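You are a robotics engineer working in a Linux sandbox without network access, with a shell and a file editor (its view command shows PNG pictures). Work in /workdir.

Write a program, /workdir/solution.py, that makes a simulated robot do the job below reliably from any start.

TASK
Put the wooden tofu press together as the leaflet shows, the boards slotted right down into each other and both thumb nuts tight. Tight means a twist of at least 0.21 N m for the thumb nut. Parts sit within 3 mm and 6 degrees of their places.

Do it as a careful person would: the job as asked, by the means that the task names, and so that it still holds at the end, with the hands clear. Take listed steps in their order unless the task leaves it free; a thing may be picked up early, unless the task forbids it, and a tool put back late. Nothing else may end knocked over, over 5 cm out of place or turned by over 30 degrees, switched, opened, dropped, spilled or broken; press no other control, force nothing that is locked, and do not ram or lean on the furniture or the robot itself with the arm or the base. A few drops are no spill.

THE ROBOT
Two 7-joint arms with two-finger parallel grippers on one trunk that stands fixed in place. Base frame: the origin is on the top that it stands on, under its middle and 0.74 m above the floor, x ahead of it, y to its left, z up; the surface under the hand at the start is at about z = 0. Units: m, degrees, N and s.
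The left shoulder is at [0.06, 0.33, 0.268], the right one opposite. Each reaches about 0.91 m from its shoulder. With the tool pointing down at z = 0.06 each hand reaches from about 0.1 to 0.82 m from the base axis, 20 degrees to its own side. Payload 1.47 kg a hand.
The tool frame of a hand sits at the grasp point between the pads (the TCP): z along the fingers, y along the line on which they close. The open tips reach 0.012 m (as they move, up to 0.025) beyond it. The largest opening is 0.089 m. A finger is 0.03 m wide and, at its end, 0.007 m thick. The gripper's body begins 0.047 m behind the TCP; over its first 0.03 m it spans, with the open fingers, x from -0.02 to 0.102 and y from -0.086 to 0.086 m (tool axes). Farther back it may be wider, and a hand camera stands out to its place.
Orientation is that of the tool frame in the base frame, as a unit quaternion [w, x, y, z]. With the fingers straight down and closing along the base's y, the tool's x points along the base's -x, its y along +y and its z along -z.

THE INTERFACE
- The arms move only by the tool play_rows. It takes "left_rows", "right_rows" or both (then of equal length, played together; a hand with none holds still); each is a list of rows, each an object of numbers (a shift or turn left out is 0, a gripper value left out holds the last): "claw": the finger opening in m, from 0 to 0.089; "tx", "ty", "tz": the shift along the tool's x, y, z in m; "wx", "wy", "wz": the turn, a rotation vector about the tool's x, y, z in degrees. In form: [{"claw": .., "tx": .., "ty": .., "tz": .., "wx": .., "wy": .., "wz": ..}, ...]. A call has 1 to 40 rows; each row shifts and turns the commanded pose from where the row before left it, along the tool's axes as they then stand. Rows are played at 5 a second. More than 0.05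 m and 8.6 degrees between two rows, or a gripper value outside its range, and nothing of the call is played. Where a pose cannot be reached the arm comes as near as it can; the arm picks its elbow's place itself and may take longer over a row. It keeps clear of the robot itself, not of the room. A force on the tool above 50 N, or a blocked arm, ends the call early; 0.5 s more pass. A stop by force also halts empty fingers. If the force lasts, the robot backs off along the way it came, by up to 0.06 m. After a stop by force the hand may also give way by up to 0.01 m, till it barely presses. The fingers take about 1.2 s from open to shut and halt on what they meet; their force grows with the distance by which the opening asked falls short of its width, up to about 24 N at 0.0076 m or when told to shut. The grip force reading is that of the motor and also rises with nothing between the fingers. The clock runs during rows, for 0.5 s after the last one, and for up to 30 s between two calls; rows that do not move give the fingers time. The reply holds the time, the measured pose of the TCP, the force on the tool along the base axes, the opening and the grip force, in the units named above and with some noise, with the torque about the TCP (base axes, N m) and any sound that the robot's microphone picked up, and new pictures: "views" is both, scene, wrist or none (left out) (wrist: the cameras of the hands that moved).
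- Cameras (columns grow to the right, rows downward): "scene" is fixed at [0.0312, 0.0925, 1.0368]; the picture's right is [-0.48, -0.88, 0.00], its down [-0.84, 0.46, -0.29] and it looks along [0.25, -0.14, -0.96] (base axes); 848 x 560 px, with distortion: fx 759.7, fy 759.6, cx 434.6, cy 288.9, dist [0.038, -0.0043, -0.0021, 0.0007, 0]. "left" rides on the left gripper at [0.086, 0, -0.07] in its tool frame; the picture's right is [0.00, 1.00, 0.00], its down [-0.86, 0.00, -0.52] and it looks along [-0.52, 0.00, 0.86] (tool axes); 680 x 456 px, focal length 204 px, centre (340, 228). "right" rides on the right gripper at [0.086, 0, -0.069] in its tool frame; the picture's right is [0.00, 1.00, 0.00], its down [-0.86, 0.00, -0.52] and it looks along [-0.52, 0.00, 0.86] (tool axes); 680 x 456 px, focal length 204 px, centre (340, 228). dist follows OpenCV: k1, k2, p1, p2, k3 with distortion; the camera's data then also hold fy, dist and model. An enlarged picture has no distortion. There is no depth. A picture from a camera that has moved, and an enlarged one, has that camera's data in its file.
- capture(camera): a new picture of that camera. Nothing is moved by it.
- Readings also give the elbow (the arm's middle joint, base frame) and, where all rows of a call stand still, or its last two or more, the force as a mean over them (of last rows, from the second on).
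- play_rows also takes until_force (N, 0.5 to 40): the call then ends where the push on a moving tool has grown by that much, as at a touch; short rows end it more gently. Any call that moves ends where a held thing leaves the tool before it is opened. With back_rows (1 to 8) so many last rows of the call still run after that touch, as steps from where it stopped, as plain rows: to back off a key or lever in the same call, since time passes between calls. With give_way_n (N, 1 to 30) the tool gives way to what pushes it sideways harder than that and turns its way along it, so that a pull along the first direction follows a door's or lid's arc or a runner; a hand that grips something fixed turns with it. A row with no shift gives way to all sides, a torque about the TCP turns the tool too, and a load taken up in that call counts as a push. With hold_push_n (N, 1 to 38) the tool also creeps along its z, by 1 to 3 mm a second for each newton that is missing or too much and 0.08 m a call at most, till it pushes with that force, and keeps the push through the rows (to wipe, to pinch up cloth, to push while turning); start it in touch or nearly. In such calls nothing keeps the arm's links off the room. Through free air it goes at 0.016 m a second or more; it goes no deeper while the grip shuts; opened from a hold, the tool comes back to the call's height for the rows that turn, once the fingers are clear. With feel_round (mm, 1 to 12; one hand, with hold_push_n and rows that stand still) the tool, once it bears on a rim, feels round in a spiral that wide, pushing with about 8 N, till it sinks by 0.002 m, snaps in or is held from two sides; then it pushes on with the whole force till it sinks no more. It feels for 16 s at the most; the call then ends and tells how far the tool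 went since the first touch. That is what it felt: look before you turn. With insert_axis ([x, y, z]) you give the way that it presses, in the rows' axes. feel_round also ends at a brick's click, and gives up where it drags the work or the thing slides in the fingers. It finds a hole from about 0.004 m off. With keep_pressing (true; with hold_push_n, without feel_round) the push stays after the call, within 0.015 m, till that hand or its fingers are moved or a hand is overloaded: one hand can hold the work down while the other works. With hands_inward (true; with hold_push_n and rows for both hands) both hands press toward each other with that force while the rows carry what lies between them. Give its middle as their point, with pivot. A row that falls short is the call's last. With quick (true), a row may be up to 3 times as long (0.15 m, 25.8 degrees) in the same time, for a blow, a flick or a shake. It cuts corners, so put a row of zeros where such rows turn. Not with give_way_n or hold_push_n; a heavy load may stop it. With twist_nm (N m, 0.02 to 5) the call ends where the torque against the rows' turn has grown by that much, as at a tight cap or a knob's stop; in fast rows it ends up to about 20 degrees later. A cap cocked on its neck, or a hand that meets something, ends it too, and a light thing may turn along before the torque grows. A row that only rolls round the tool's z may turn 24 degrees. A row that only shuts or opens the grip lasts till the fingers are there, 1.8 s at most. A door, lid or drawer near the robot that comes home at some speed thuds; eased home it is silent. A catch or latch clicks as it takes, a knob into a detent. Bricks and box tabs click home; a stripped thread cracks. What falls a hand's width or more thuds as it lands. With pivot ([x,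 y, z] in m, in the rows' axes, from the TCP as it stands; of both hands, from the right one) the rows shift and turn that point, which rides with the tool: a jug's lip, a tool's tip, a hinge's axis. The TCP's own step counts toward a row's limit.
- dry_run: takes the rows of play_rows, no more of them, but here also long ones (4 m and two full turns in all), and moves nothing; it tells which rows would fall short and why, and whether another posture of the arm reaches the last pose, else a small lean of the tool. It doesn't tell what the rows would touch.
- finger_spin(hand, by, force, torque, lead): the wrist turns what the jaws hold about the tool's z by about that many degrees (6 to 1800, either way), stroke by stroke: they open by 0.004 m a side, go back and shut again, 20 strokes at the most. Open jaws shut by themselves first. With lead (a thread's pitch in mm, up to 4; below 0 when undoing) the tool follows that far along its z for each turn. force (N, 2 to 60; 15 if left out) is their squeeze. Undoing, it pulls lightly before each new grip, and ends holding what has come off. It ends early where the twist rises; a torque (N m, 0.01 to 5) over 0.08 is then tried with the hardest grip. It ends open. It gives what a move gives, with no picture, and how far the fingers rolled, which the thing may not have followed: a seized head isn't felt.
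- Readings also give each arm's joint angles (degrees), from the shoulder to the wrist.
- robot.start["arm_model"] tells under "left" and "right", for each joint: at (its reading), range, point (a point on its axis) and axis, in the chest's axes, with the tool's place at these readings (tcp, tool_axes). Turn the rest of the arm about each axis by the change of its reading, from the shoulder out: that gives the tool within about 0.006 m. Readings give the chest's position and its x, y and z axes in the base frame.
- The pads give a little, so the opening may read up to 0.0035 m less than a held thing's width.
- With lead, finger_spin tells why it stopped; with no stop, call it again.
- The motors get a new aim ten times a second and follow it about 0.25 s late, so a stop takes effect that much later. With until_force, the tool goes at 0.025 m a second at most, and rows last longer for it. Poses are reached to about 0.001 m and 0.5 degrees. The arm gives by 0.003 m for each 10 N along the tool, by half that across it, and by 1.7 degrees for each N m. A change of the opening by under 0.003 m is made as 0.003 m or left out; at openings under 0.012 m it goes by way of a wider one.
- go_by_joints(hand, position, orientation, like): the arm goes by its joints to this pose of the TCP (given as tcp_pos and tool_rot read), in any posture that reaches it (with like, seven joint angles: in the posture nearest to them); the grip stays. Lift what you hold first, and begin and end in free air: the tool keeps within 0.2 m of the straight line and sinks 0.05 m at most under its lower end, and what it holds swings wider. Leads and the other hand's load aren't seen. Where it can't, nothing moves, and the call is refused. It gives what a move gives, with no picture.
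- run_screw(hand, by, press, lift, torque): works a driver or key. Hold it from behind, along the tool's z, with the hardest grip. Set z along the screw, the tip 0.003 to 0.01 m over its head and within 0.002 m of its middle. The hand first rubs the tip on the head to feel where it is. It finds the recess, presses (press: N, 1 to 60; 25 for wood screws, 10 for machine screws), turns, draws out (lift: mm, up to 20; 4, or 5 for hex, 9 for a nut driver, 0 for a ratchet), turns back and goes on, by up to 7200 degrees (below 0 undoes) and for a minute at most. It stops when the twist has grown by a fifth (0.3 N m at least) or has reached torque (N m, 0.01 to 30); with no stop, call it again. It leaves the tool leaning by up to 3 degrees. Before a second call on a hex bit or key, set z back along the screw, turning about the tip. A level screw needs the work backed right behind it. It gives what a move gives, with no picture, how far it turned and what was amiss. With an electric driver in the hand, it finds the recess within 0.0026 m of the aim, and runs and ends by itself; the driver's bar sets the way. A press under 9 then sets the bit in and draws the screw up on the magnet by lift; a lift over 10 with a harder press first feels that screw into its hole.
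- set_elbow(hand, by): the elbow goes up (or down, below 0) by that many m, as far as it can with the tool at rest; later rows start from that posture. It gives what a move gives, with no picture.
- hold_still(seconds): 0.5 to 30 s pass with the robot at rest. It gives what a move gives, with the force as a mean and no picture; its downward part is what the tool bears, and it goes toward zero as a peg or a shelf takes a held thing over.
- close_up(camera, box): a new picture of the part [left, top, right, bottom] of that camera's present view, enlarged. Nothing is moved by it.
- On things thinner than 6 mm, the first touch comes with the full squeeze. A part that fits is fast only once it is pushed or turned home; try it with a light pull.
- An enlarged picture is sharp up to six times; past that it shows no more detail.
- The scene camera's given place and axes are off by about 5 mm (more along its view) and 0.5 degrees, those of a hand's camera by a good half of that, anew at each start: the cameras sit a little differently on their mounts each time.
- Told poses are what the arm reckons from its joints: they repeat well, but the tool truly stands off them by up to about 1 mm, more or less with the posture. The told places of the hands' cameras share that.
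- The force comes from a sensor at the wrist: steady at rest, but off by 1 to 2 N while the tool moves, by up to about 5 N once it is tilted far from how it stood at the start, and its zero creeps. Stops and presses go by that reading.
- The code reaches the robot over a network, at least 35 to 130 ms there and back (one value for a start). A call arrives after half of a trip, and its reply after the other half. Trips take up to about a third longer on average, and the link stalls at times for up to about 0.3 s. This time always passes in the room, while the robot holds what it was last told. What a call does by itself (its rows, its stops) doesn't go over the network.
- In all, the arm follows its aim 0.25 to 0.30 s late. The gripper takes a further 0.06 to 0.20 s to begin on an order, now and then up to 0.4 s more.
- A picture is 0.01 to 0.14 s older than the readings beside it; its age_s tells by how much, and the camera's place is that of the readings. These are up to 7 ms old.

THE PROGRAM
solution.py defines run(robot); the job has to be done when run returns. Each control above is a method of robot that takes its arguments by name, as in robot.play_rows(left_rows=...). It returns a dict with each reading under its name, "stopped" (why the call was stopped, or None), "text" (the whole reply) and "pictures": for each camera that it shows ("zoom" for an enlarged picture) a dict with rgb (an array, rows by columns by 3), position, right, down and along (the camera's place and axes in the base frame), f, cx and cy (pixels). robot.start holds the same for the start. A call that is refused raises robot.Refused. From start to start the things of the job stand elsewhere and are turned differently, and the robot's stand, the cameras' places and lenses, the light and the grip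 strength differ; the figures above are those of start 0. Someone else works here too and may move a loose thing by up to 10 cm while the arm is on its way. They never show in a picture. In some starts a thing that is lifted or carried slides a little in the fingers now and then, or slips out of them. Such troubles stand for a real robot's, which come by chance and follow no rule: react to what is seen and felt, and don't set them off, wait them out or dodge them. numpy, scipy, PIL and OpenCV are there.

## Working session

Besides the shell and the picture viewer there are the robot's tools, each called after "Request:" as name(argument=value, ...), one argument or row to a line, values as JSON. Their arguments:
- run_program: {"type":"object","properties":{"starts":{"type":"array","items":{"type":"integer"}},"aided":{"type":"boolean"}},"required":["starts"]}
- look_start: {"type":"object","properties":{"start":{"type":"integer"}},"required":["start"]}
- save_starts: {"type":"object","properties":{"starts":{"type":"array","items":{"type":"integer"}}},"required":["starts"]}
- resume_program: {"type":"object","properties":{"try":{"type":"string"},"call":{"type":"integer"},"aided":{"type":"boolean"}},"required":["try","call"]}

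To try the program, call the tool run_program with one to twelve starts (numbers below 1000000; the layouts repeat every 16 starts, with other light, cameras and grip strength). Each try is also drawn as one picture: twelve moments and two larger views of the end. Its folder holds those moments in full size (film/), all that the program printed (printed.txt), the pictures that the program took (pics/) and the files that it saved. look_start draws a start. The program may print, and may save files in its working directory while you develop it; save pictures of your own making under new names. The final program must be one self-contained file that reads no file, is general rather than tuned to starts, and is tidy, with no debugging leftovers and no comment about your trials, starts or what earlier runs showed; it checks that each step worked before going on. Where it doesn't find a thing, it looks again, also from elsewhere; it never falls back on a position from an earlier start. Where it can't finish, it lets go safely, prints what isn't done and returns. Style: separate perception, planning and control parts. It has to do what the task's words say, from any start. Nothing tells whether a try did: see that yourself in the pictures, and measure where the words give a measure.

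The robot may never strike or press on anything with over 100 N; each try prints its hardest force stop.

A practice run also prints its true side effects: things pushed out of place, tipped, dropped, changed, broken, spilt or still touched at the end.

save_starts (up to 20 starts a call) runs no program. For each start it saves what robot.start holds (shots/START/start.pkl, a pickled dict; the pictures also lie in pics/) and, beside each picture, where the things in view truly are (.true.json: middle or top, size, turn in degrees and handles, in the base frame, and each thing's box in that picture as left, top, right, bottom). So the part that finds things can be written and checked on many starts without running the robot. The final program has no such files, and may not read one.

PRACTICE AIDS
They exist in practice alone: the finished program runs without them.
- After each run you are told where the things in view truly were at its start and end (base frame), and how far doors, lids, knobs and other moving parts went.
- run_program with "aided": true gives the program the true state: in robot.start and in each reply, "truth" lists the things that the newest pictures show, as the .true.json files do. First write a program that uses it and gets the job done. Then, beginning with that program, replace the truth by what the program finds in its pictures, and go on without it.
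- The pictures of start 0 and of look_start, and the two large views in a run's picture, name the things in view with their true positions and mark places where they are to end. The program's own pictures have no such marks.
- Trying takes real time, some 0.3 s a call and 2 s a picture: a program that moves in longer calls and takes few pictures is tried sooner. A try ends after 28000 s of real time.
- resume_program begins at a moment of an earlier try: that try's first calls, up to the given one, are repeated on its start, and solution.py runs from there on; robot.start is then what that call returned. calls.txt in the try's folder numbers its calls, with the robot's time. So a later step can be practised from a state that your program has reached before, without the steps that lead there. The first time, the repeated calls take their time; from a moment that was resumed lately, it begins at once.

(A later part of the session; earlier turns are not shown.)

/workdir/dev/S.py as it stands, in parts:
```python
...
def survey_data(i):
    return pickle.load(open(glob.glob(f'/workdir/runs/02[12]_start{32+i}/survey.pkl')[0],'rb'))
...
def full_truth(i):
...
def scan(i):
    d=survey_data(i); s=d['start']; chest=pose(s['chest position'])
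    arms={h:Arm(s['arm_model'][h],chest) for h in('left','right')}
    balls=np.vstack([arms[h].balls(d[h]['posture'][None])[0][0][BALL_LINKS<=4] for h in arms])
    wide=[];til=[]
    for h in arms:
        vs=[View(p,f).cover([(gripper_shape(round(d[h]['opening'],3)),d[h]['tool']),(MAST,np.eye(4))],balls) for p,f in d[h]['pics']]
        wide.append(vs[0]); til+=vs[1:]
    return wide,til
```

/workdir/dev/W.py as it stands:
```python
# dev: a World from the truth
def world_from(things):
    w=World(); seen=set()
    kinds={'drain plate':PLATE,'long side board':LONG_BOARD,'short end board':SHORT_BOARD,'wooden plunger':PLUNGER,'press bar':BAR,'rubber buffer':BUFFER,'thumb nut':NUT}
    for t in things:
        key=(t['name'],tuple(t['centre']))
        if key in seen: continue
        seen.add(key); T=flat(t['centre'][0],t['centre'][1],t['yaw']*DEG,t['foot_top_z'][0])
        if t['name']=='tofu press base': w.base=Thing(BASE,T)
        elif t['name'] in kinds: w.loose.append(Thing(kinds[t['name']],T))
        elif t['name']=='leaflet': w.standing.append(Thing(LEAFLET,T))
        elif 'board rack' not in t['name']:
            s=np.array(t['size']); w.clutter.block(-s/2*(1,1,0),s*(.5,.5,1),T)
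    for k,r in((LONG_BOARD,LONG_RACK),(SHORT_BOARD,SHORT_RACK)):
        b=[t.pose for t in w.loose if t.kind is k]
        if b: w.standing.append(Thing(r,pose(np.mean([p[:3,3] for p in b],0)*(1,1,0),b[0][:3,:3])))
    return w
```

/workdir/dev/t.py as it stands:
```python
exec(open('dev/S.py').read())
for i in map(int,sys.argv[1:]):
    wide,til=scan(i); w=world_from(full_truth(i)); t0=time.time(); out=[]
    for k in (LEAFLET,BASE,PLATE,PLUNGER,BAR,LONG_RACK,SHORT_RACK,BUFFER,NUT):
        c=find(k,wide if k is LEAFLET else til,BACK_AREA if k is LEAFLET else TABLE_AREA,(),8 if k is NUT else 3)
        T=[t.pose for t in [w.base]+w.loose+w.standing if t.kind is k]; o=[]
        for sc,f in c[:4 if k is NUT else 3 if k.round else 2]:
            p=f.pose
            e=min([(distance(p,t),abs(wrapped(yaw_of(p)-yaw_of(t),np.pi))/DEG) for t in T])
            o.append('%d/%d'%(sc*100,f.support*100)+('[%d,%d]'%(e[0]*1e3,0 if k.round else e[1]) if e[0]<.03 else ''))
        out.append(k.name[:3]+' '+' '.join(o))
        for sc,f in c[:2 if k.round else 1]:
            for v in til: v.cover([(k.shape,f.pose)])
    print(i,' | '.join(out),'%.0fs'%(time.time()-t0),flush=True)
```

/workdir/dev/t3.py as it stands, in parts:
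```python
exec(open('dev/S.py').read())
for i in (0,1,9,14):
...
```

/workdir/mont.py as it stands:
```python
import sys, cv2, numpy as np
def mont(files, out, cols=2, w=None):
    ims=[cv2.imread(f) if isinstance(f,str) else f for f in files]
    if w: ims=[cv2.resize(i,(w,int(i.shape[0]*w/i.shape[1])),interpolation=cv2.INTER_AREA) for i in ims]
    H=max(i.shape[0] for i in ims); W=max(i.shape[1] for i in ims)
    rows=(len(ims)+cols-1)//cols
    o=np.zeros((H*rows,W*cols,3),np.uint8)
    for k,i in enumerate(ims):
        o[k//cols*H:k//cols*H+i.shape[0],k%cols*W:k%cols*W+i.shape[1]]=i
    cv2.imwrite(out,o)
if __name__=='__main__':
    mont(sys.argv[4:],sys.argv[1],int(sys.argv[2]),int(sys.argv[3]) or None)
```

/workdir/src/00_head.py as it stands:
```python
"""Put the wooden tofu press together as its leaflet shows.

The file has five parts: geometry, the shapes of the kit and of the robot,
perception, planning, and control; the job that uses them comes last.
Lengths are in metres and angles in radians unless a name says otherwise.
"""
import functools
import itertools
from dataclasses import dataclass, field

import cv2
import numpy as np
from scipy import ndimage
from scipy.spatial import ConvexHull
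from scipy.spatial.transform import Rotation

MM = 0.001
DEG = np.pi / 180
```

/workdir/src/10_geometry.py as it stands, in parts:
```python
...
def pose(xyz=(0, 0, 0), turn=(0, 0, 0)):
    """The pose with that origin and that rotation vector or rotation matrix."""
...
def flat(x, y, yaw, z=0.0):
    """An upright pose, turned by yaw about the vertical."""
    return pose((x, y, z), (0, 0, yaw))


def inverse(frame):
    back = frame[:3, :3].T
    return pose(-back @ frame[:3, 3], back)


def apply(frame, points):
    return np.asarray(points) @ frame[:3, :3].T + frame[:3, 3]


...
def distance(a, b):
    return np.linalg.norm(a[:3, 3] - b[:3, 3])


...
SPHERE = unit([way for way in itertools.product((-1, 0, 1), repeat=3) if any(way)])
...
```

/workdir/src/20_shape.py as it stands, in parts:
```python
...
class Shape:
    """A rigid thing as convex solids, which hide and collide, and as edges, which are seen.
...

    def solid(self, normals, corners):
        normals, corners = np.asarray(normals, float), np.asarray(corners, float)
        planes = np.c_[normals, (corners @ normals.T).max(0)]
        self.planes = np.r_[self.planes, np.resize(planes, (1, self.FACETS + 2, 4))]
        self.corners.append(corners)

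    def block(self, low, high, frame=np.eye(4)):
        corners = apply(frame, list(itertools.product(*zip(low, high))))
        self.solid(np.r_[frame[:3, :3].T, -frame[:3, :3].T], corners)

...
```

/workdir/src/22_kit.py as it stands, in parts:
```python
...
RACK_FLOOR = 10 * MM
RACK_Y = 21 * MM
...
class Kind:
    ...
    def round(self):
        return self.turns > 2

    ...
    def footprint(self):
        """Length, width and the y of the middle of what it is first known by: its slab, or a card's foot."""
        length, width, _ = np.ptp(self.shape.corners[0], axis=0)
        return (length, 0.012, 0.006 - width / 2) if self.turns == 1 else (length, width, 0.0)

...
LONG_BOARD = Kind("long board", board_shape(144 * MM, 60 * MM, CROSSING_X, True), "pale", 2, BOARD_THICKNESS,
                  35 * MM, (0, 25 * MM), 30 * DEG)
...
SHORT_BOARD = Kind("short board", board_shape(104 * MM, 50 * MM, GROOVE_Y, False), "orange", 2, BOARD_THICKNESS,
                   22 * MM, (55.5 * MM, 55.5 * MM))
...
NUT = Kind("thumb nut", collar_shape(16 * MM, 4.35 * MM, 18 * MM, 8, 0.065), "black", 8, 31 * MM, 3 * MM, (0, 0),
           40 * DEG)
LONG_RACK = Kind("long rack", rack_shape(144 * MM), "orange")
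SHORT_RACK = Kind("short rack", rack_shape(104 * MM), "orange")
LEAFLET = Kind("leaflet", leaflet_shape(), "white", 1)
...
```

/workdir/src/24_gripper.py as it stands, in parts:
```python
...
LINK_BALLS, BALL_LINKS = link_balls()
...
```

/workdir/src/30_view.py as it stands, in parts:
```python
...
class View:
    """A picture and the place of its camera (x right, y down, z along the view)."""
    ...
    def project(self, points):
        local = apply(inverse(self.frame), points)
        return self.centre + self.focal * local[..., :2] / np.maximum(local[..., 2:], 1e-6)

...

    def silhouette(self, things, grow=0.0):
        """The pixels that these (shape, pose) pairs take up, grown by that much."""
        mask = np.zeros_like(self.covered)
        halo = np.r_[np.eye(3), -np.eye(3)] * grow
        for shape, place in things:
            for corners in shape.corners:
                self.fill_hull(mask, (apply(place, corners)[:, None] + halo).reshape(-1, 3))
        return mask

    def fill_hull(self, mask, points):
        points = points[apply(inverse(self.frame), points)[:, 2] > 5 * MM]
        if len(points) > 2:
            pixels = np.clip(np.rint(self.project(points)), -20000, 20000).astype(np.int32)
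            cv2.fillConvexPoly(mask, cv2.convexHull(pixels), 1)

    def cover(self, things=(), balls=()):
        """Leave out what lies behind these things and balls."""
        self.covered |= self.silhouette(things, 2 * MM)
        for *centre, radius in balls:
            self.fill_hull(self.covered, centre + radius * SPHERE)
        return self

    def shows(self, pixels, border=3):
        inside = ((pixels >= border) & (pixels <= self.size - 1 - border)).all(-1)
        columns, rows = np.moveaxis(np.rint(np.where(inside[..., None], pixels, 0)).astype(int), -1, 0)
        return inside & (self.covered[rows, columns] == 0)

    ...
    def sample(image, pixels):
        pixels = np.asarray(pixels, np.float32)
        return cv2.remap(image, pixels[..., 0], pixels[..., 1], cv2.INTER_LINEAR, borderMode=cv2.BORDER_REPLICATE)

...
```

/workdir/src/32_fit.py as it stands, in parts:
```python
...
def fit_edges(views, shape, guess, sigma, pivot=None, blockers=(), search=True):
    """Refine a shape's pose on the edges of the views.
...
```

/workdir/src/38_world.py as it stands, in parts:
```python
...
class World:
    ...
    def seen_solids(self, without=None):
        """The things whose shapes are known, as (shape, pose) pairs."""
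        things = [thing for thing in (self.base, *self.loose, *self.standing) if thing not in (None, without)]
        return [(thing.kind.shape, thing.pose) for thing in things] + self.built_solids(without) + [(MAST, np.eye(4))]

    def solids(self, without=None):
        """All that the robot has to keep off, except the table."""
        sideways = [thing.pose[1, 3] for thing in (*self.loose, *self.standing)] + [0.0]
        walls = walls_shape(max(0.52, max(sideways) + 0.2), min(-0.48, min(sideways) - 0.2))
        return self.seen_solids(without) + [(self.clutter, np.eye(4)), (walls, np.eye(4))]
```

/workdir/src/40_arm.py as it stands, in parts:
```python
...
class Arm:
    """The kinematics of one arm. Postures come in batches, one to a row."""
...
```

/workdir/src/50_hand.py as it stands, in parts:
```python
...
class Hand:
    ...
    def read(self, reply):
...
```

View /workdir/pics/a.png

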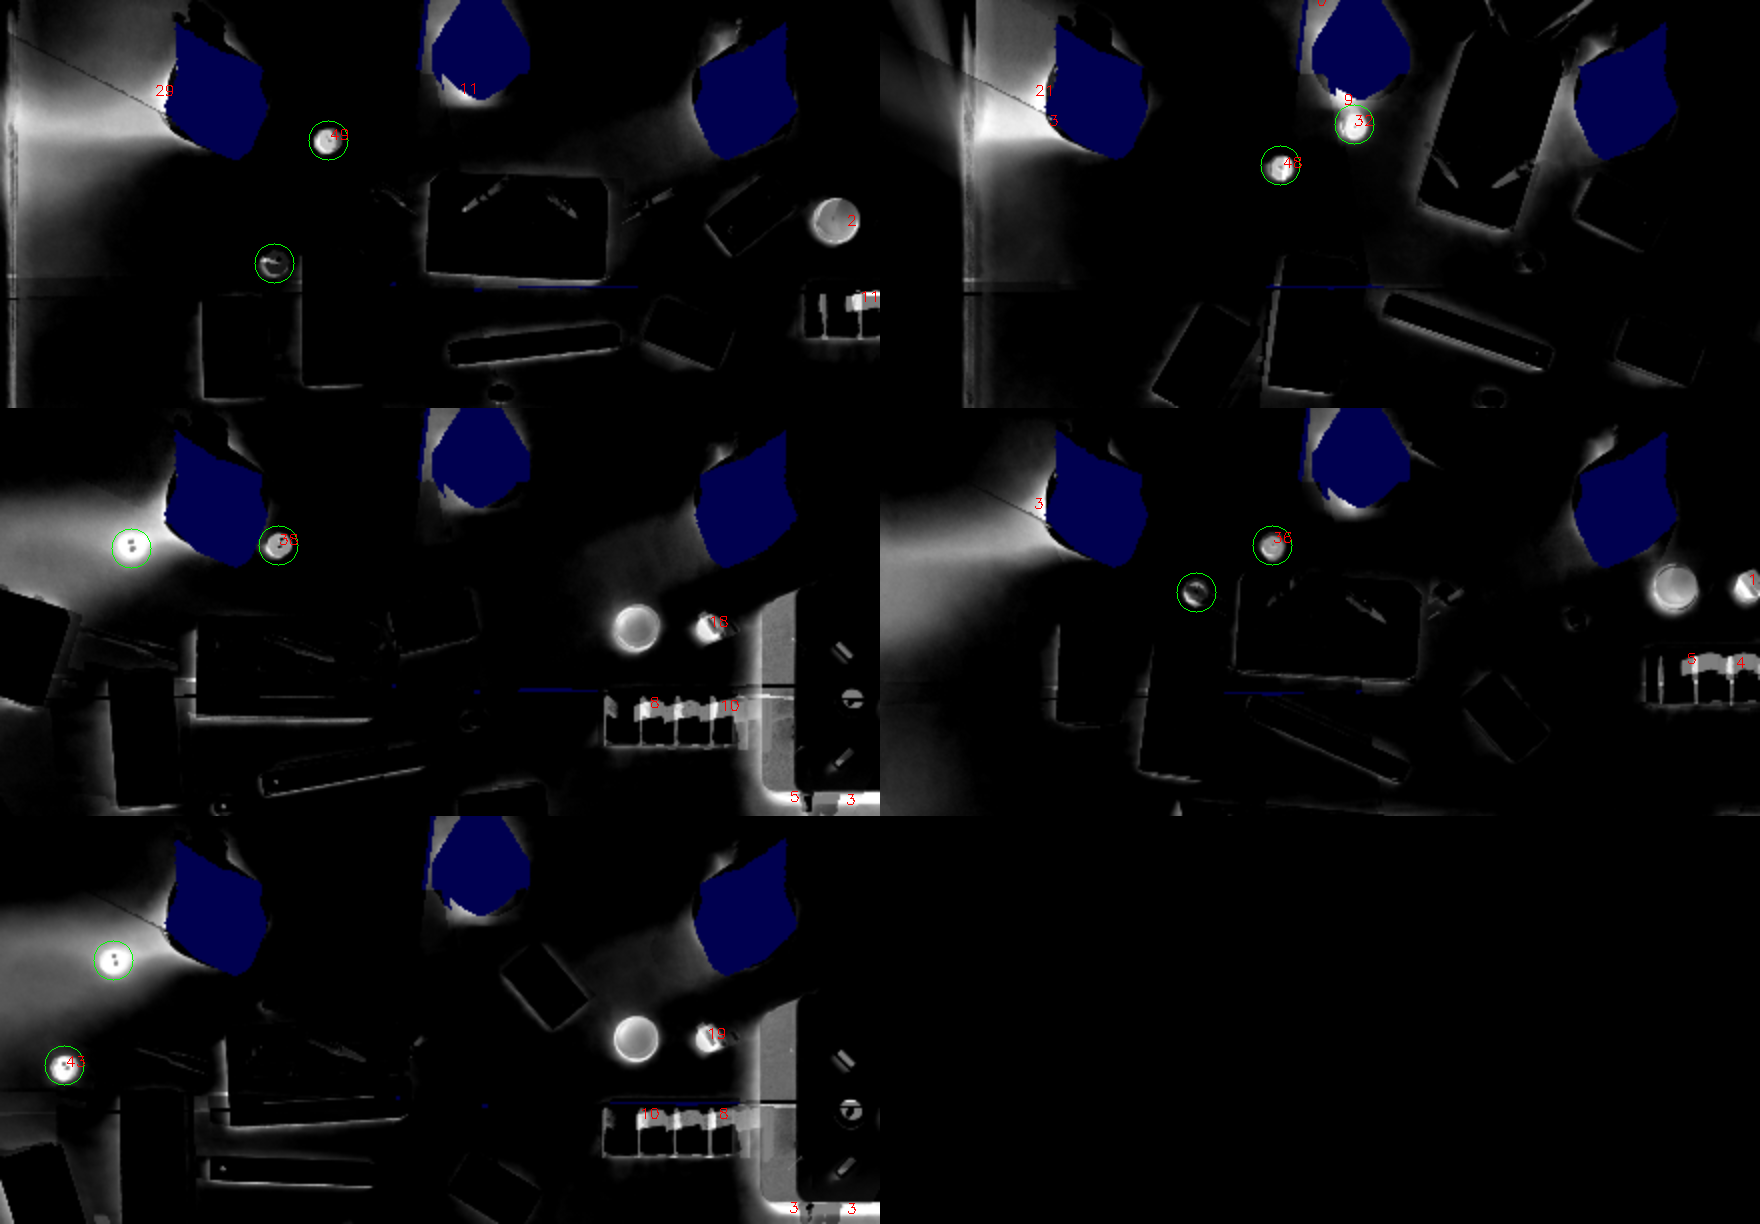

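```bash
cd /workdir; cat > src/34_find.py <<'E'
class Area:
    """A grid over a rectangle of the table."""

    CELL = 2.5 * MM

    def __init__(self, low, high):
        self.grid = np.moveaxis(np.mgrid[low[0]:high[0]:self.CELL, low[1]:high[1]:self.CELL], 0, -1)

    @classmethod
    def about(cls, place, reach):
        return cls(place[:2, 3] - reach, place[:2, 3] + reach)

    def points(self, level):
        return np.dstack([self.grid, np.full(self.grid.shape[:2], level)])

    def laid_out(self, view, image, level):
        """What an image of the view holds at that level above each cell; nan where it is not shown."""
        pixels = view.project(self.points(level))
        return np.where(view.shows(pixels, -0.49), view.sample(image, pixels), np.nan)

    def creases(self, view, level):
        """The picture's edges at that level as complex numbers: their strength and twice their direction."""
        strength, doubled = CREASE_CONTRAST ** 2, 0
        for channel in np.log(view.rgb + 10).transpose(2, 0, 1):
            layer = self.laid_out(view, channel, level)
            slope = (ndimage.sobel(layer, 0) + 1j * ndimage.sobel(layer, 1)) / 8
            strength, doubled = strength + np.abs(slope) ** 2, doubled + slope ** 2
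        return np.where(np.isnan(strength), np.nan, np.nan_to_num(doubled) / np.nan_to_num(strength, nan=1))


CREASE_CONTRAST = 0.06
WORK_AREA = Area((-0.06, -0.6), (0.45, 0.5))
TABLE_AREA = Area((-0.13, -0.75), (0.6, 0.75))


def ramp(values, zero, one):
    return np.clip((values - zero) / (one - zero), 0, 1)


def mean_where_shown(layers):
    return np.nansum(layers, 0) / np.maximum(np.isfinite(layers).sum(0), 1)


@functools.lru_cache(maxsize=12)
def colours_of(view):
    """For each colour of the kit, how much each pixel has it; the grey table is the reference."""
    logs = np.log(view.rgb + 4)
    pixels = view.project(WORK_AREA.points(0.0)[::3, ::3])
    table = view.sample(logs, pixels)[view.shows(pixels)]
    table = table if len(table) > 100 else logs[::4, ::4].reshape(-1, 3)
    warmth = table[:, 0] - table[:, 2]
    grey = np.median(table[np.abs(warmth - np.percentile(warmth, 25)) < 0.06], 0)
    red, green, blue = np.moveaxis(logs - grey, 2, 0)
    warmth, lightness = red - blue, (red + green + blue) / 3
    hue = (red - green) / np.maximum(warmth, 0.05)
    wood, rubber = ramp(warmth, 0.08, 0.2), ramp(green - np.maximum(red, blue), 0.1, 0.3)
    plain = ramp(warmth, 0.25, 0.12) * (1 - rubber)
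    return {"dark": wood * ramp(hue, 0.5, 0.6), "pale": wood * ramp(hue, 0.42, 0.37),
            "orange": wood * ramp(hue, 0.68, 0.58), "green": rubber,
            "white": plain * ramp(lightness, 0.1, 0.35), "black": plain * (0.35 + 0.65 * ramp(lightness, 0.1, -1.5))}


def beyond_footprint(kind, yaw, offsets):
    """How far outside a thing's footprint the points at these offsets from it lie."""
    length, width, middle = kind.footprint
    x, y = np.moveaxis(offsets @ flat(0, 0, yaw)[:2, :2] - (0, middle), -1, 0)
    return np.hypot(x, y) - width / 2 if kind.round else np.maximum(np.abs(x) - length / 2, np.abs(y) - width / 2)


def likeness(kind, yaw, filling, creases):
    """For each cell, how well the thing's colour fills its footprint there and edges run round it."""
    length, width, middle = kind.footprint
    band = np.clip(0.3 * width, 8 * MM, 15 * MM)
    cells = int((np.hypot(length, width) / 2 + abs(middle) + band) / Area.CELL) + 2
    beyond = beyond_footprint(kind, yaw, np.mgrid[-cells:cells + 1, -cells:cells + 1].transpose(1, 2, 0) * Area.CELL)
    inside, outside, rim = beyond < 0, (beyond > MM) & (beyond < band), np.abs(beyond) < 0.7 * Area.CELL
    along_x, along_y = np.gradient(beyond, Area.CELL)
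    outline = (along_x + 1j * along_y) ** 2 * rim / rim.sum()
    pairs = (filling, inside / inside.sum() - outside / outside.sum()), (creases.real, outline.real), \
        (creases.imag, outline.imag)
    return sum(cv2.filter2D(np.float32(layer), -1, np.float32(kernel), borderType=cv2.BORDER_CONSTANT)
               for layer, kernel in pairs) / 2


def likely_places(kind, views, area, count):
    """The places that look most like the thing, as (score, pose) pairs."""
    filling = mean_where_shown([np.minimum(*(area.laid_out(view, colours_of(view)[kind.colour], level)
                                             for level in (0.0, kind.slab))) for view in views])
    creases = mean_where_shown([area.creases(view, kind.slab) for view in views])
    yaws = [0] if kind.round else np.arange(-115, -64, 2) * DEG if kind is LEAFLET else np.arange(0, 180, 4) * DEG
    scores = np.array([likeness(kind, yaw, filling, creases) for yaw in yaws])
    best, places = scores.max(0), []
    while len(places) < count and best.max() > 0.1:
        cell = np.unravel_index(best.argmax(), best.shape)
        yaw = yaws[scores[:, *cell].argmax()]
        places.append((float(best[cell]), flat(*area.grid[cell], yaw)))
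        middle = apply(places[-1][1], (0, -kind.footprint[2], 0))[:2]
        best[beyond_footprint(kind, yaw, area.grid - middle) < 10 * MM] = 0
    return places


def fit_from_afar(kind, views, place, blockers=(), doubt=6 * MM):
    """Fit a standing thing in each camera by itself, since far views disagree, and keep the best fit."""
    sigma = [40 * MM if kind is LEAFLET else doubt, doubt, 0.5 * MM, 0, 0,
             20 * DEG * (kind is NUT) if kind.round else doubt / 0.14]
    fits = [(fit_edges(list(group), kind.shape, place, sigma, None, blockers), np.linalg.norm(eye - place[:3, 3]))
            for eye, group in itertools.groupby(views, lambda view: tuple(view.eye.round(2)))]
    return max(fits, key=lambda pair: pair[0].count * pair[0].support / pair[1])[0]


def find(kind, views, area, blockers=(), count=3):
    """Fits of the thing at its likeliest places, as (merit, fit) pairs, the best first."""
    fits = [(score, fit_from_afar(kind, views, place, blockers))
            for score, place in likely_places(kind, views, area, count)]
    return sorted([(score * fit.support ** 2, fit) for score, fit in fits], key=lambda pair: -pair[0])
E
sed -i 's/BACK_AREA if k is LEAFLET/Area((.4,w.base.pose[1,3]-.25),(.7,w.base.pose[1,3]+.25)) if k is LEAFLET/' dev/t.py
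export OMP_NUM_THREADS=1; python3 dev/t.py 0 1 2 3 4 5 6 7 > /tmp/o1 & python3 dev/t.py 8 9 10 11 12 13 14 15 > /tmp/o2; wait; cat /tmp/o1 /tmp/o2
```

```text
0 lea 43/100[4,0] 11/69 | bas 61/89[3,0] 2/25 | dra 63/93[4,0] 18/60 | plu 63/88[3,0] 19/72 | pre 83/99[4,0] 11/56 | lon 57/86[3,0] 22/64 | sho 40/76[5,0] 11/46 | buf 55/95[3,0] 53/92[3,0] 5/45 | thu 30/87[3,0] 27/89[3,0] 11/55 6/55 12s
1 lea 44/100[1,0] 15/70 | bas 63/92[6,0] 1/22 | dra 60/90[2,0] 19/63 | plu 58/90[2,0] 18/68 | pre 58/85[2,0] 5/39 | lon 30/65[2,0] 16/58 | sho 35/74[4,0] 12/50 | buf 56/87[5,0] 51/90[1,0] 4/41 | thu 34/88[6,0] 34/88[5,0] 12/59 6/50 12s
2 lea 43/100[2,0] 20/98[3,0] | bas 63/90[0,0] 4/39 | dra 61/87[4,0] 7/39 | plu 51/78[3,0] 11/58 | pre 80/97[3,0] 13/65 | lon 42/80[1,0] 15/59 | sho 36/78[1,0] 16/55 | buf 59/87[4,0] 59/91[5,0] 5/41 | thu 30/84[6,0] 27/83[1,0] 12/58 6/47 12s
3 lea 44/100[3,0] 12/71 | bas 58/88[2,0] 2/28 | dra 55/91[4,0] 18/62 | plu 50/82[3,0] 13/60 | pre 76/100[2,0] 11/58 | lon 63/96[0,0] 20/63 | sho 49/86[1,0] 9/42 | buf 52/94[3,0] 47/92[3,0] 5/48 | thu 29/89[2,0] 27/84[2,0] 11/52 6/44 12s
4 lea 39/100[0,0] 9/62 | bas 57/88[2,0] 4/38 | dra 64/91[3,0] 13/53 | plu 59/86[2,0] 13/62 | pre 40/73[1,0] 11/61 | lon 57/90[0,0] 21/61 | sho 57/94[1,0] 15/53 | buf 55/89[1,0] 44/78[3,0] 7/51 | thu 29/86[2,0] 28/84[1,0] 15/63 6/48 12s
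5 lea 45/100[4,0] 10/66 | bas 70/96[4,0] 2/24 | dra 77/97[2,0] 18/60 | plu 69/95[2,0] 19/69 | pre 79/98[5,0] 5/41 | lon 26/62[3,0] 14/53 | sho 38/76[3,0] 10/43 | buf 59/89[2,0] 58/88[2,0] 3/37 | thu 35/87[4,0] 30/85[4,0] 11/50 5/46 12s
6 lea 47/100[2,0] 12/69 | bas 61/92[1,0] 3/34 | dra 46/75[2,0] 14/54 | plu 60/87[2,0] 13/60 | pre 73/96[2,0] 5/40 | lon 50/85[1,0] 19/62 | sho 48/87[2,0] 12/48 | buf 57/85[2,0] 56/86[2,0] 8/54 | thu 33/84[1,0] 31/85[1,0] 14/60 6/48 12s
7 lea 44/100[2,0] 10/67 | bas 68/94[3,0] 1/21 | dra 49/80[1,0] 19/64 | plu 58/89[2,0] 20/74 | pre 86/98[2,0] 15/67 | lon 30/66[0,0] 26/72 | sho 46/81[1,0] 10/44 | buf 61/93[3,0] 47/82[2,0] 6/48 | thu 30/86[2,0] 20/92[2,0] 13/57 6/47 12s
8 lea 42/98[1,0] 11/70 | bas 72/95[2,0] 1/24 | dra 66/88[2,0] 18/66 | plu 72/96[2,0] 10/53 | pre 86/99[2,0] 7/50 | lon 35/72[1,0] 14/55 | sho 29/68[1,0] 13/58 | buf 63/89[2,0] 59/84[2,0] 3/36 | thu 31/83[3,0] 26/78[1,0] 9/55 5/42 12s
9 lea 39/100[1,0] 20/100[1,0] | bas 71/94[0,0] 3/34 | dra 56/84[3,0] 18/63 | plu 67/93[3,0] 8/53 | pre 78/98[0,0] 7/50 | lon 55/93[1,0] 22/67 | sho 54/90[2,0] 14/51 | buf 61/87[1,0] 60/88[0,0] 6/47 | thu 33/87[1,0] 28/82[2,0] 15/69 12/59 12s
10 lea 46/100[4,0] 11/70 | bas 61/88[3,0] 2/28 | dra 60/90[4,0] 30/86 | plu 71/94[3,0] 9/46 | pre 81/96[1,0] 8/51 | lon 42/78[5,0] 29/72 | sho 58/93[2,0] 16/68 | buf 60/92[3,0] 58/92[3,0] 16/72 | thu 35/90[4,0] 24/83[2,0] 13/63 6/50 12s
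11 lea 39/96[2,0] 4/47 | bas 59/86[3,0] 1/20 | dra 69/87[2,0] 15/56 | plu 71/88[1,0] 7/40 | pre 83/98[2,0] 12/61 | lon 47/83[0,0] 14/52 | sho 26/67[6,0] 10/42 | buf 60/84[3,0] 51/88[4,0] 4/39 | thu 33/80[5,0] 29/73[5,0] 10/52 5/48 11s
12 lea 35/100[1,0] 18/100[1,0] | bas 73/97[2,0] 2/28 | dra 74/96[0,0] 9/46 | plu 65/88[2,0] 11/56 | pre 82/98[2,0] 4/36 | lon 33/69[5,0] 22/60 | sho 56/87[1,0] 16/56 | buf 60/90[0,0] 55/82[2,0] 5/44 | thu 32/87[0,0] 32/90[0,0] 12/54 4/41 12s
13 lea 38/100[2,0] 5/53 | bas 67/94[2,0] 3/37 | dra 67/90[1,0] 30/89 | plu 71/95[0,0] 12/59 | pre 74/98[1,0] 12/60 | lon 60/90[3,0] 18/61 | sho 40/81[2,0] 20/63 | buf 59/89[0,0] 53/86[1,0] 3/35 | thu 28/83[3,0] 27/89[3,0] 10/54 6/47 12s
14 lea 37/100[2,0] 9/66 | bas 71/96[1,0] 1/22 | dra 64/93[1,0] 8/45 | plu 66/91[2,0] 15/70 | pre 81/98[3,0] 5/42 | lon 35/70[3,0] 23/69 | sho 21/59[17,0] 16/55 | buf 61/91[2,0] 50/84[3,0] 7/49 | thu 34/85[1,0] 34/87[0,0] 17/63 6/45 12s
15 lea 39/100[2,0] 11/70 | bas 62/89[1,0] 1/23 | dra 83/98[1,0] 19/68 | plu 55/82[2,0] 7/51 | pre 74/93[2,0] 6/46 | lon 52/87[1,0] 18/59 | sho 40/75[1,0] 19/57 | buf 64/93[1,0] 48/81[2,0] 4/40 | thu 28/80[1,0] 26/79[1,0] 20/78 14/60 12s
```

```bash
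cd /workdir; python3 - <<'E'
s=open('src/20_shape.py').read()
s=s.replace('''    def solid(self, normals, corners):''','''    @classmethod
    def joined(cls, things):
        """One shape out of (shape, pose) pairs."""
        whole = cls()
        for shape, place in things:
            for planes, corners in zip(shape.planes, shape.corners):
                whole.solid(planes[:, :3] @ place[:3, :3].T, apply(place, corners))
            directions = [shape.samples[:, i:i + 3] @ place[:3, :3].T for i in (3, 6, 9)]
            samples = np.hstack([apply(place, shape.samples[:, :3]), *directions, shape.samples[:, 12:]])
            whole.samples = np.r_[whole.samples, samples]
        return whole

    def solid(self, normals, corners):''')
open('src/20_shape.py','w').write(s)
s=open('src/30_view.py').read()
s=s.replace('''    def cover(self, things=(), balls=()):
        """Leave out what lies behind these things and balls."""
        self.covered |= self.silhouette(things, 2 * MM)
        for *centre, radius in balls:
            self.fill_hull(self.covered, centre + radius * SPHERE)
        return self
''','''    def cover(self, things=(), balls=(), grow=2 * MM):
        """Leave out the pixels that these (shape, pose) pairs and balls take up, grown by that much."""
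        for shape, place in things:
            for corners in shape.corners:
                self.cover_hull((apply(place, corners)[:, None] + grow * SPHERE).reshape(-1, 3))
        for *centre, radius in balls:
            self.cover_hull(centre + (radius + grow) * SPHERE)
        return self
''')
a=s.index("    def silhouette"); b=s.index("    def cover(self")
s=s[:a]+'''    def cover_hull(self, points):
        points = points[apply(inverse(self.frame), points)[:, 2] > 5 * MM]
        if len(points) > 2:
            pixels = np.clip(np.rint(self.project(points)), -20000, 20000).astype(np.int32)
            cv2.fillConvexPoly(self.covered, cv2.convexHull(pixels), 1)

'''+s[b:]
open('src/30_view.py','w').write(s)
s=open('src/00_head.py').read()
s=s.replace("from dataclasses import dataclass, field","from dataclasses import dataclass, field, replace")
open('src/00_head.py','w').write(s)
E
cat >> src/34_find.py <<'E'


def find_clutter(views):
    """Blocks over whatever still shows on the table; at the back, where leaflets stand, they are tall."""
    area, patch = Area((0.02, -0.9), (0.62, 1.0)), np.ones((11, 11), np.uint8)
    layers = [np.abs(area.creases(view, 0.0)) for view in views]
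    busy = [cv2.morphologyEx(np.uint8(layer > 0.5), cv2.MORPH_CLOSE, patch) | np.isnan(layer) for layer in layers]
    taken = cv2.morphologyEx(np.uint8(np.all(busy, 0) & np.isfinite(layers).any(0)), cv2.MORPH_OPEN, patch[:5, :5])
    labels, count = ndimage.label(cv2.morphologyEx(taken, cv2.MORPH_CLOSE, patch))
    clutter = Shape()
    for label in range(1, count + 1):
        cells = area.grid[labels == label]
        if len(cells) > 60:
            (x, y), size, turn = cv2.minAreaRect(np.float32(cells))
            half = np.array(size) / 2 + 6 * MM
            clutter.block((*-half, 0), (*half, 0.35 if x > 0.5 else 0.09), flat(x, y, turn * DEG))
    return clutter
E
cat > dev/t.py <<'E'
exec(open('dev/S.py').read())
ims=[]
for i in map(int,sys.argv[2:]):
    wide,til=scan(i); w=world_from(full_truth(i)); out=[]
    for r,b in((LONG_RACK,LONG_BOARD),(SHORT_RACK,SHORT_BOARD)):
        k=replace(r,shape=Shape.joined([(r.shape,np.eye(4))]+[(b.shape,pose((0,s*RACK_Y,RACK_FLOOR))) for s in(-1,1)]))
        t=[t.pose for t in w.standing if t.kind is r][0]
        out.append(' '.join('%d/%d[%d]'%(m*100,f.support*100,distance(f.pose,t)*1e3) for m,f in find(k,til,TABLE_AREA)))
    d=survey_data(i); s=d['start']; arms={h:Arm(s['arm_model'][h],pose(s['chest position'])) for h in('left','right')}
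    balls=np.vstack([arms[h].balls(d[h]['posture'][None])[0][0][BALL_LINKS<=4] for h in arms])
    for v in wide: v.cover(w.seen_solids(),balls,15*MM)
    c=find_clutter(wide); print(i,out,len(c.corners))
    A=Area((-.15,-.95),(.75,1.0)); ls=[np.dstack([A.laid_out(View(p,f),View(p,f).rgb[...,k],0.) for k in(2,1,0)]) for p,f in [d[h]['pics'][0] for h in arms]]
    im=np.nan_to_num(np.where((A.grid[...,1]>-.1)[...,None],ls[0],ls[1])).astype(np.uint8).copy()
    px=lambda P:((P[:,:2]-(-.15,-.95))/Area.CELL)[:,::-1].astype(np.int32)
    for co in c.corners: cv2.polylines(im,[cv2.convexHull(px(co))],True,(0,0,255) if co[:,2].max()<.1 else (255,0,255),2)
    for co in w.solids()[-1][0].corners[:3]: cv2.polylines(im,[cv2.convexHull(px(co))],True,(0,255,255),2)
    ims.append(im[::-1,::-1])
mont(ims,sys.argv[1],2,460)
E
export OMP_NUM_THREADS=1; python3 dev/t.py /tmp/a1.png 0 1 2 3 4 5 6 7 > /tmp/o1 & python3 dev/t.py /tmp/a2.png 8 9 10 11 12 13 14 15 > /tmp/o2; wait; cat /tmp/o1 /tmp/o2; python3 mont.py pics/a.png 2 0 /tmp/a1.png /tmp/a2.png
```

```text
0 ['63/91[3] 12/48[169] 9/39[650]', '49/85[3] 29/71[169] 6/35[819]'] 10
1 ['55/88[4] 9/40[647] 8/40[140]', '44/84[4] 30/74[144] 7/39[795]'] 11
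2 ['44/82[1] 12/53[129] 6/33[666]', '40/82[1] 25/70[133] 12/47[786]'] 11
3 ['60/94[0] 11/47[147] 9/39[642]', '48/85[1] 26/71[154] 7/37[793]'] 8
4 ['47/82[1] 18/55[244] 10/45[669]', '53/90[1] 22/64[243] 8/40[810]'] 7
5 ['53/88[4] 15/55[159] 11/42[652]', '51/88[3] 32/77[151] 6/34[820]'] 9
6 ['46/81[1] 11/47[142] 8/40[657]', '44/84[2] 23/66[132] 10/44[786]'] 10
7 ['53/88[1] 14/53[128] 8/38[659]', '44/79[1] 27/71[132] 7/38[799]'] 11
8 ['51/87[1] 7/41[137] 2/23[470]', '35/76[1] 31/75[137] 3/27[585]'] 9
9 ['48/87[1] 10/45[193] 8/38[659]', '60/94[2] 33/80[200] 6/35[796]'] 7
10 ['55/90[0] 22/62[245] 2/23[357]', '55/91[1] 25/70[246] 4/31[552]'] 8
11 ['54/90[4] 9/38[667] 7/36[206]', '49/92[5] 24/68[211] 5/30[822]'] 5
12 ['56/90[0] 19/56[181] 8/38[646]', '57/87[1] 27/69[185] 8/40[800]'] 10
13 ['54/85[2] 15/57[129] 7/36[656]', '45/86[1] 30/73[127] 9/43[758]'] 9
14 ['57/90[1] 13/52[140] 6/34[659]', '44/85[0] 30/72[139] 9/41[785]'] 9
15 ['51/87[1] 9/41[144] 7/34[638]', '55/87[1] 35/81[142] 5/31[779]'] 7
```

View /workdir/pics/a.png

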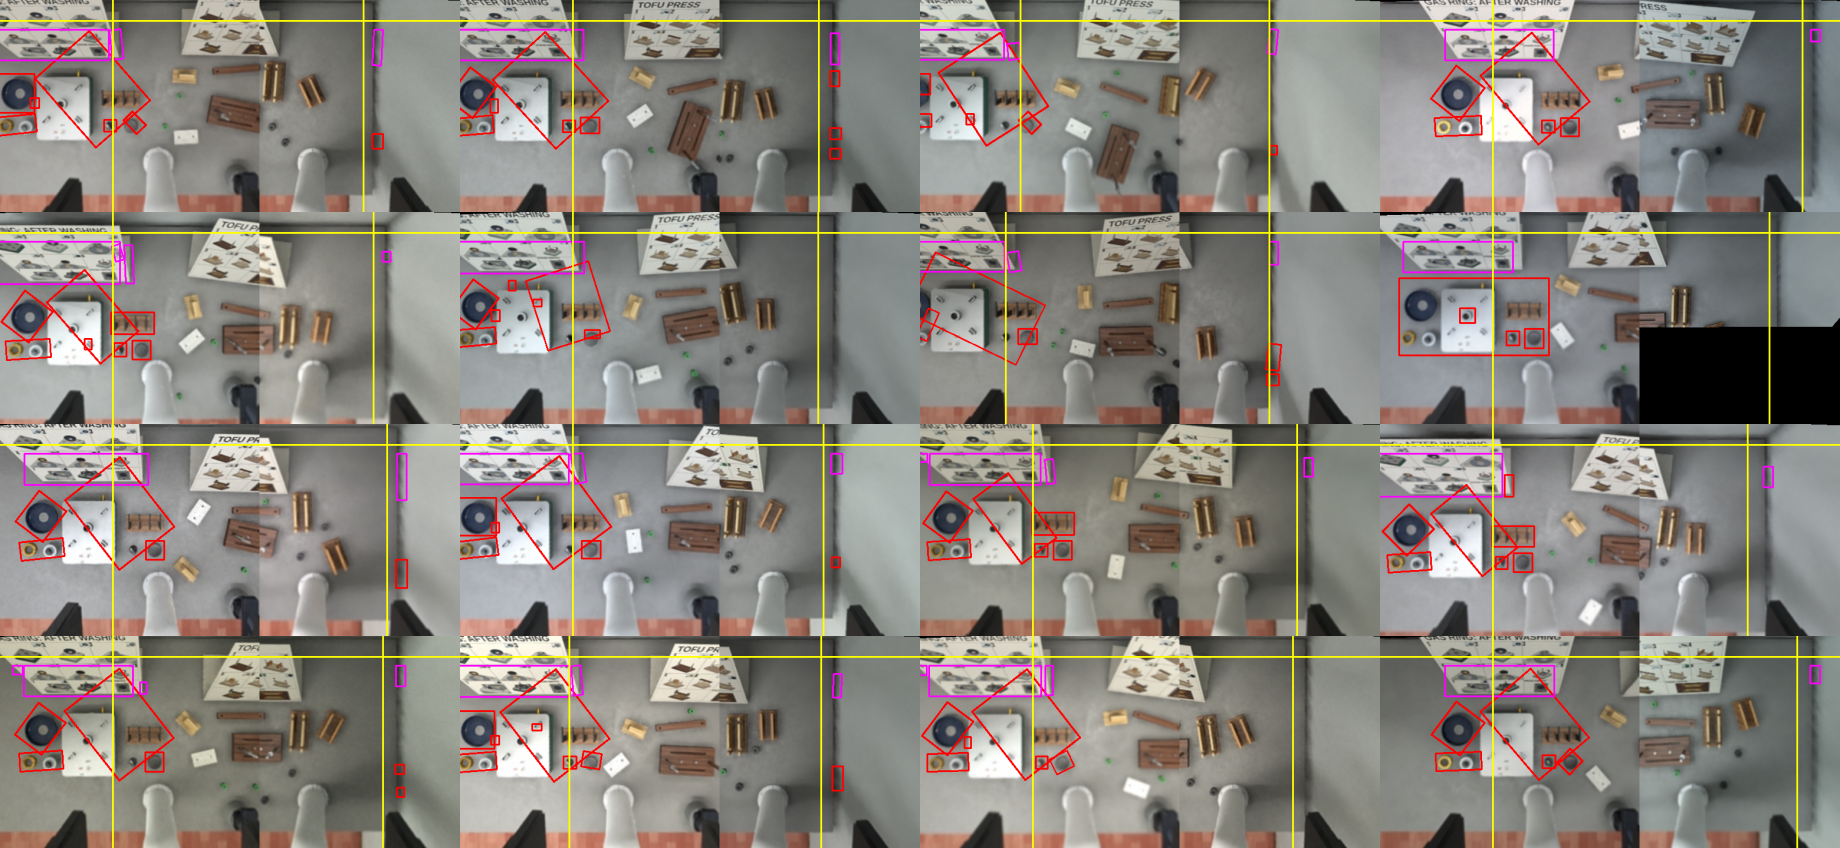

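```bash
cd /workdir; tail -12 runs/018_start0/calls.txt | cut -c1-200; tail -4 runs/017_start0/calls.txt | cut -c1-200; cat > solution.py <<'E'
import numpy as np
def run(robot):
    h='right'
    print({k:robot.start[k] for k in('left_tcp_pos','right_tcp_pos','left_joint angles','right_joint angles')})
    h=min(('left','right'),key=lambda h:robot.start[h+'_tcp_pos'][2])
    for by in (60,90,120,150,240):
        r=robot.finger_spin(hand=h,by=by,lead=1.25,torque=0.35)
        print(by,r['time_s'],r[h+'_joint angles'][6],r[h+'_tcp_pos'],r[h+'_gripper_width'],r.get('fingers rolled'),r.get('strokes'),r['stopped'],r[h+'_force'])
    print(r['text'])
E
```

```text
380 484.7 s close_up
381 484.8 s close_up
382 486.6 s play_rows
383 488.7 s play_rows
384 541.1 s finger_spin
385 541.1 s capture
386 595.4 s finger_spin
387 595.4 s capture
388 649.4 s finger_spin
389 649.5 s capture
390 662.5 s finger_spin
391 662.6 s capture
108 143.5 s play_rows
109 145.7 s play_rows
110 147.9 s play_rows
111 150.1 s play_rows
```

Request:
resume_program(
  try="018_start0",
  call=383,
)

```text
start 0: the program ran to its end; ended at 569 s after 5 calls; force stops 0; side effects: none; picture: runs/023_start0/film.png
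truly, at the start (base frame, m): tofu press base middle [0.266, 0.01, 0.067], turned 79.0 degrees; drain plate middle [0.169, 0.215, 0.006], turned -87.0 degrees; long side board middle [0.403, -0.149, 0.04], turned 176.0 degrees; short end board middle [0.352, -0.304, 0.035], turned -156.0 degrees; long side board middle [0.4, -0.191, 0.04], turned 176.0 degrees; short end board middle [0.369, -0.342, 0.035], turned -156.0 degrees; wooden plunger middle [0.423, 0.221, 0.029], turned -93.0 degrees; press bar middle [0.451, -0.002, 0.007], turned 95.0 degrees; rubber buffer middle [0.342, 0.241, 0.008], turned 53.0 degrees; rubber buffer middle [0.212, 0.302, 0.008], turned 35.0 degrees; thumb nut middle [0.212, -0.161, 0.009], turned 72.0 degrees; thumb nut middle [0.147, -0.216, 0.009], turned 69.0 degrees; iron pot prong middle [0.345, 0.425, 0.044], turned -180.0 degrees; iron pot prong middle [0.345, 0.465, 0.044], turned -180.0 degrees; leaflet middle [0.606, 0.021, 0.133], turned -91.0 degrees; long board rack middle [0.402, -0.17, 0.01], turned -94.0 degrees
truly, at the end (base frame, m): tofu press base middle [0.265, 0.01, 0.067], turned 79.0 degrees; drain plate middle [0.153, 0.137, 0.006], turned -88.0 degrees; long side board middle [0.232, 0.017, 0.043], turned -101.0 degrees; short end board middle [0.255, -0.043, 0.048], turned 169.0 degrees; long side board middle [0.298, 0.003, 0.043], turned -101.0 degrees; short end board middle [0.276, 0.063, 0.048], turned -11.0 degrees; wooden plunger middle [0.265, 0.009, 0.061], turned 78.0 degrees; press bar middle [0.264, 0.01, 0.102], turned 78.0 degrees; rubber buffer middle [0.248, -0.076, 0.117], turned 33.0 degrees; rubber buffer middle [0.282, 0.096, 0.117], turned 130.0 degrees; thumb nut middle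 [0.248, -0.076, 0.139], turned 139.0 degrees; thumb nut middle [0.147, -0.216, 0.009], turned 69.0 degrees; long board rack middle [0.402, -0.17, 0.01], turned -94.0 degrees; short board rack middle [0.361, -0.323, 0.01], turned -66.0 degrees; leaflet middle [0.606, 0.021, 0.133], turned -91.0 degrees
{'left_tcp_pos': [0.2478, -0.0758, 0.1599], 'right_tcp_pos': [0.391, -0.3592, 0.6225], 'left_joint angles': [57.8, 0.4, 7.5, 128.5, -0.5, 50.9, -35.9], 'right_joint angles': [73.6, -3.1, -77.6, 45.0, 2.9, 130.2, -17.2]}
60 494.9 -95.6 [0.2476, -0.0762, 0.1597] 0.0477 60.0 1 None [0.3, 0.3, -0.2]
90 510.1 -125.6 [0.2468, -0.0763, 0.1592] 0.0477 90.0 2 None [0.7, -0.2, -0.2]
120 525.6 -125.6 [0.2467, -0.0761, 0.1586] 0.0477 120.0 2 None [0.2, 0.0, -0.5]
150 541.4 -156.0 [0.247, -0.0762, 0.1584] 0.0477 150.0 2 None [0.6, 0.6, 0.0]
240 569.3 -35.5 [0.2469, -0.077, 0.1571] 0.0477 240.0 3 None [0.2, 0.3, -0.3]
time_s: 569.3
left_tcp_pos: [0.2469, -0.077, 0.1571]
left_tool_rot: [-0.001, -0.635, 0.772, -0.007]
left_force: [0.2, 0.3, -0.3]
left_mean force: [0.26, 0.28, -0.42]
left_wrist_torque: [-0.06, 0.01, 0.0]
left_gripper_width: 0.0477
left_gripper_force: 0.2
left_joint angles: [41.4, 0.4, 24.0, 129.1, -0.4, 49.6, -35.5]
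left_elbow: [0.0831, 0.2811, 0.5611]
right_tcp_pos: [0.391, -0.3592, 0.6225]
right_tool_rot: [-0.035, 0.989, 0.131, 0.056]
right_force: [0.2, 0.2, 0.4]
right_mean force: [0.18, 0.24, 0.6]
right_wrist_torque: [-0.04, 0.05, 0.02]
right_gripper_width: 0.0355
right_gripper_force: 0.0
right_joint angles: [73.5, -3.1, -77.6, 45.0, 3.0, 130.2, -17.2]
right_elbow: [0.1079, -0.3491, 0.5611]
chest position: [0.0, 0.0002, 0.268]
chest axes: [[1.0, 0.0, 0.0], [0.0, 1.0, 0.0], [0.0, 0.0, 1.0]]
fingers rolled: 240.0
strokes: 3
```

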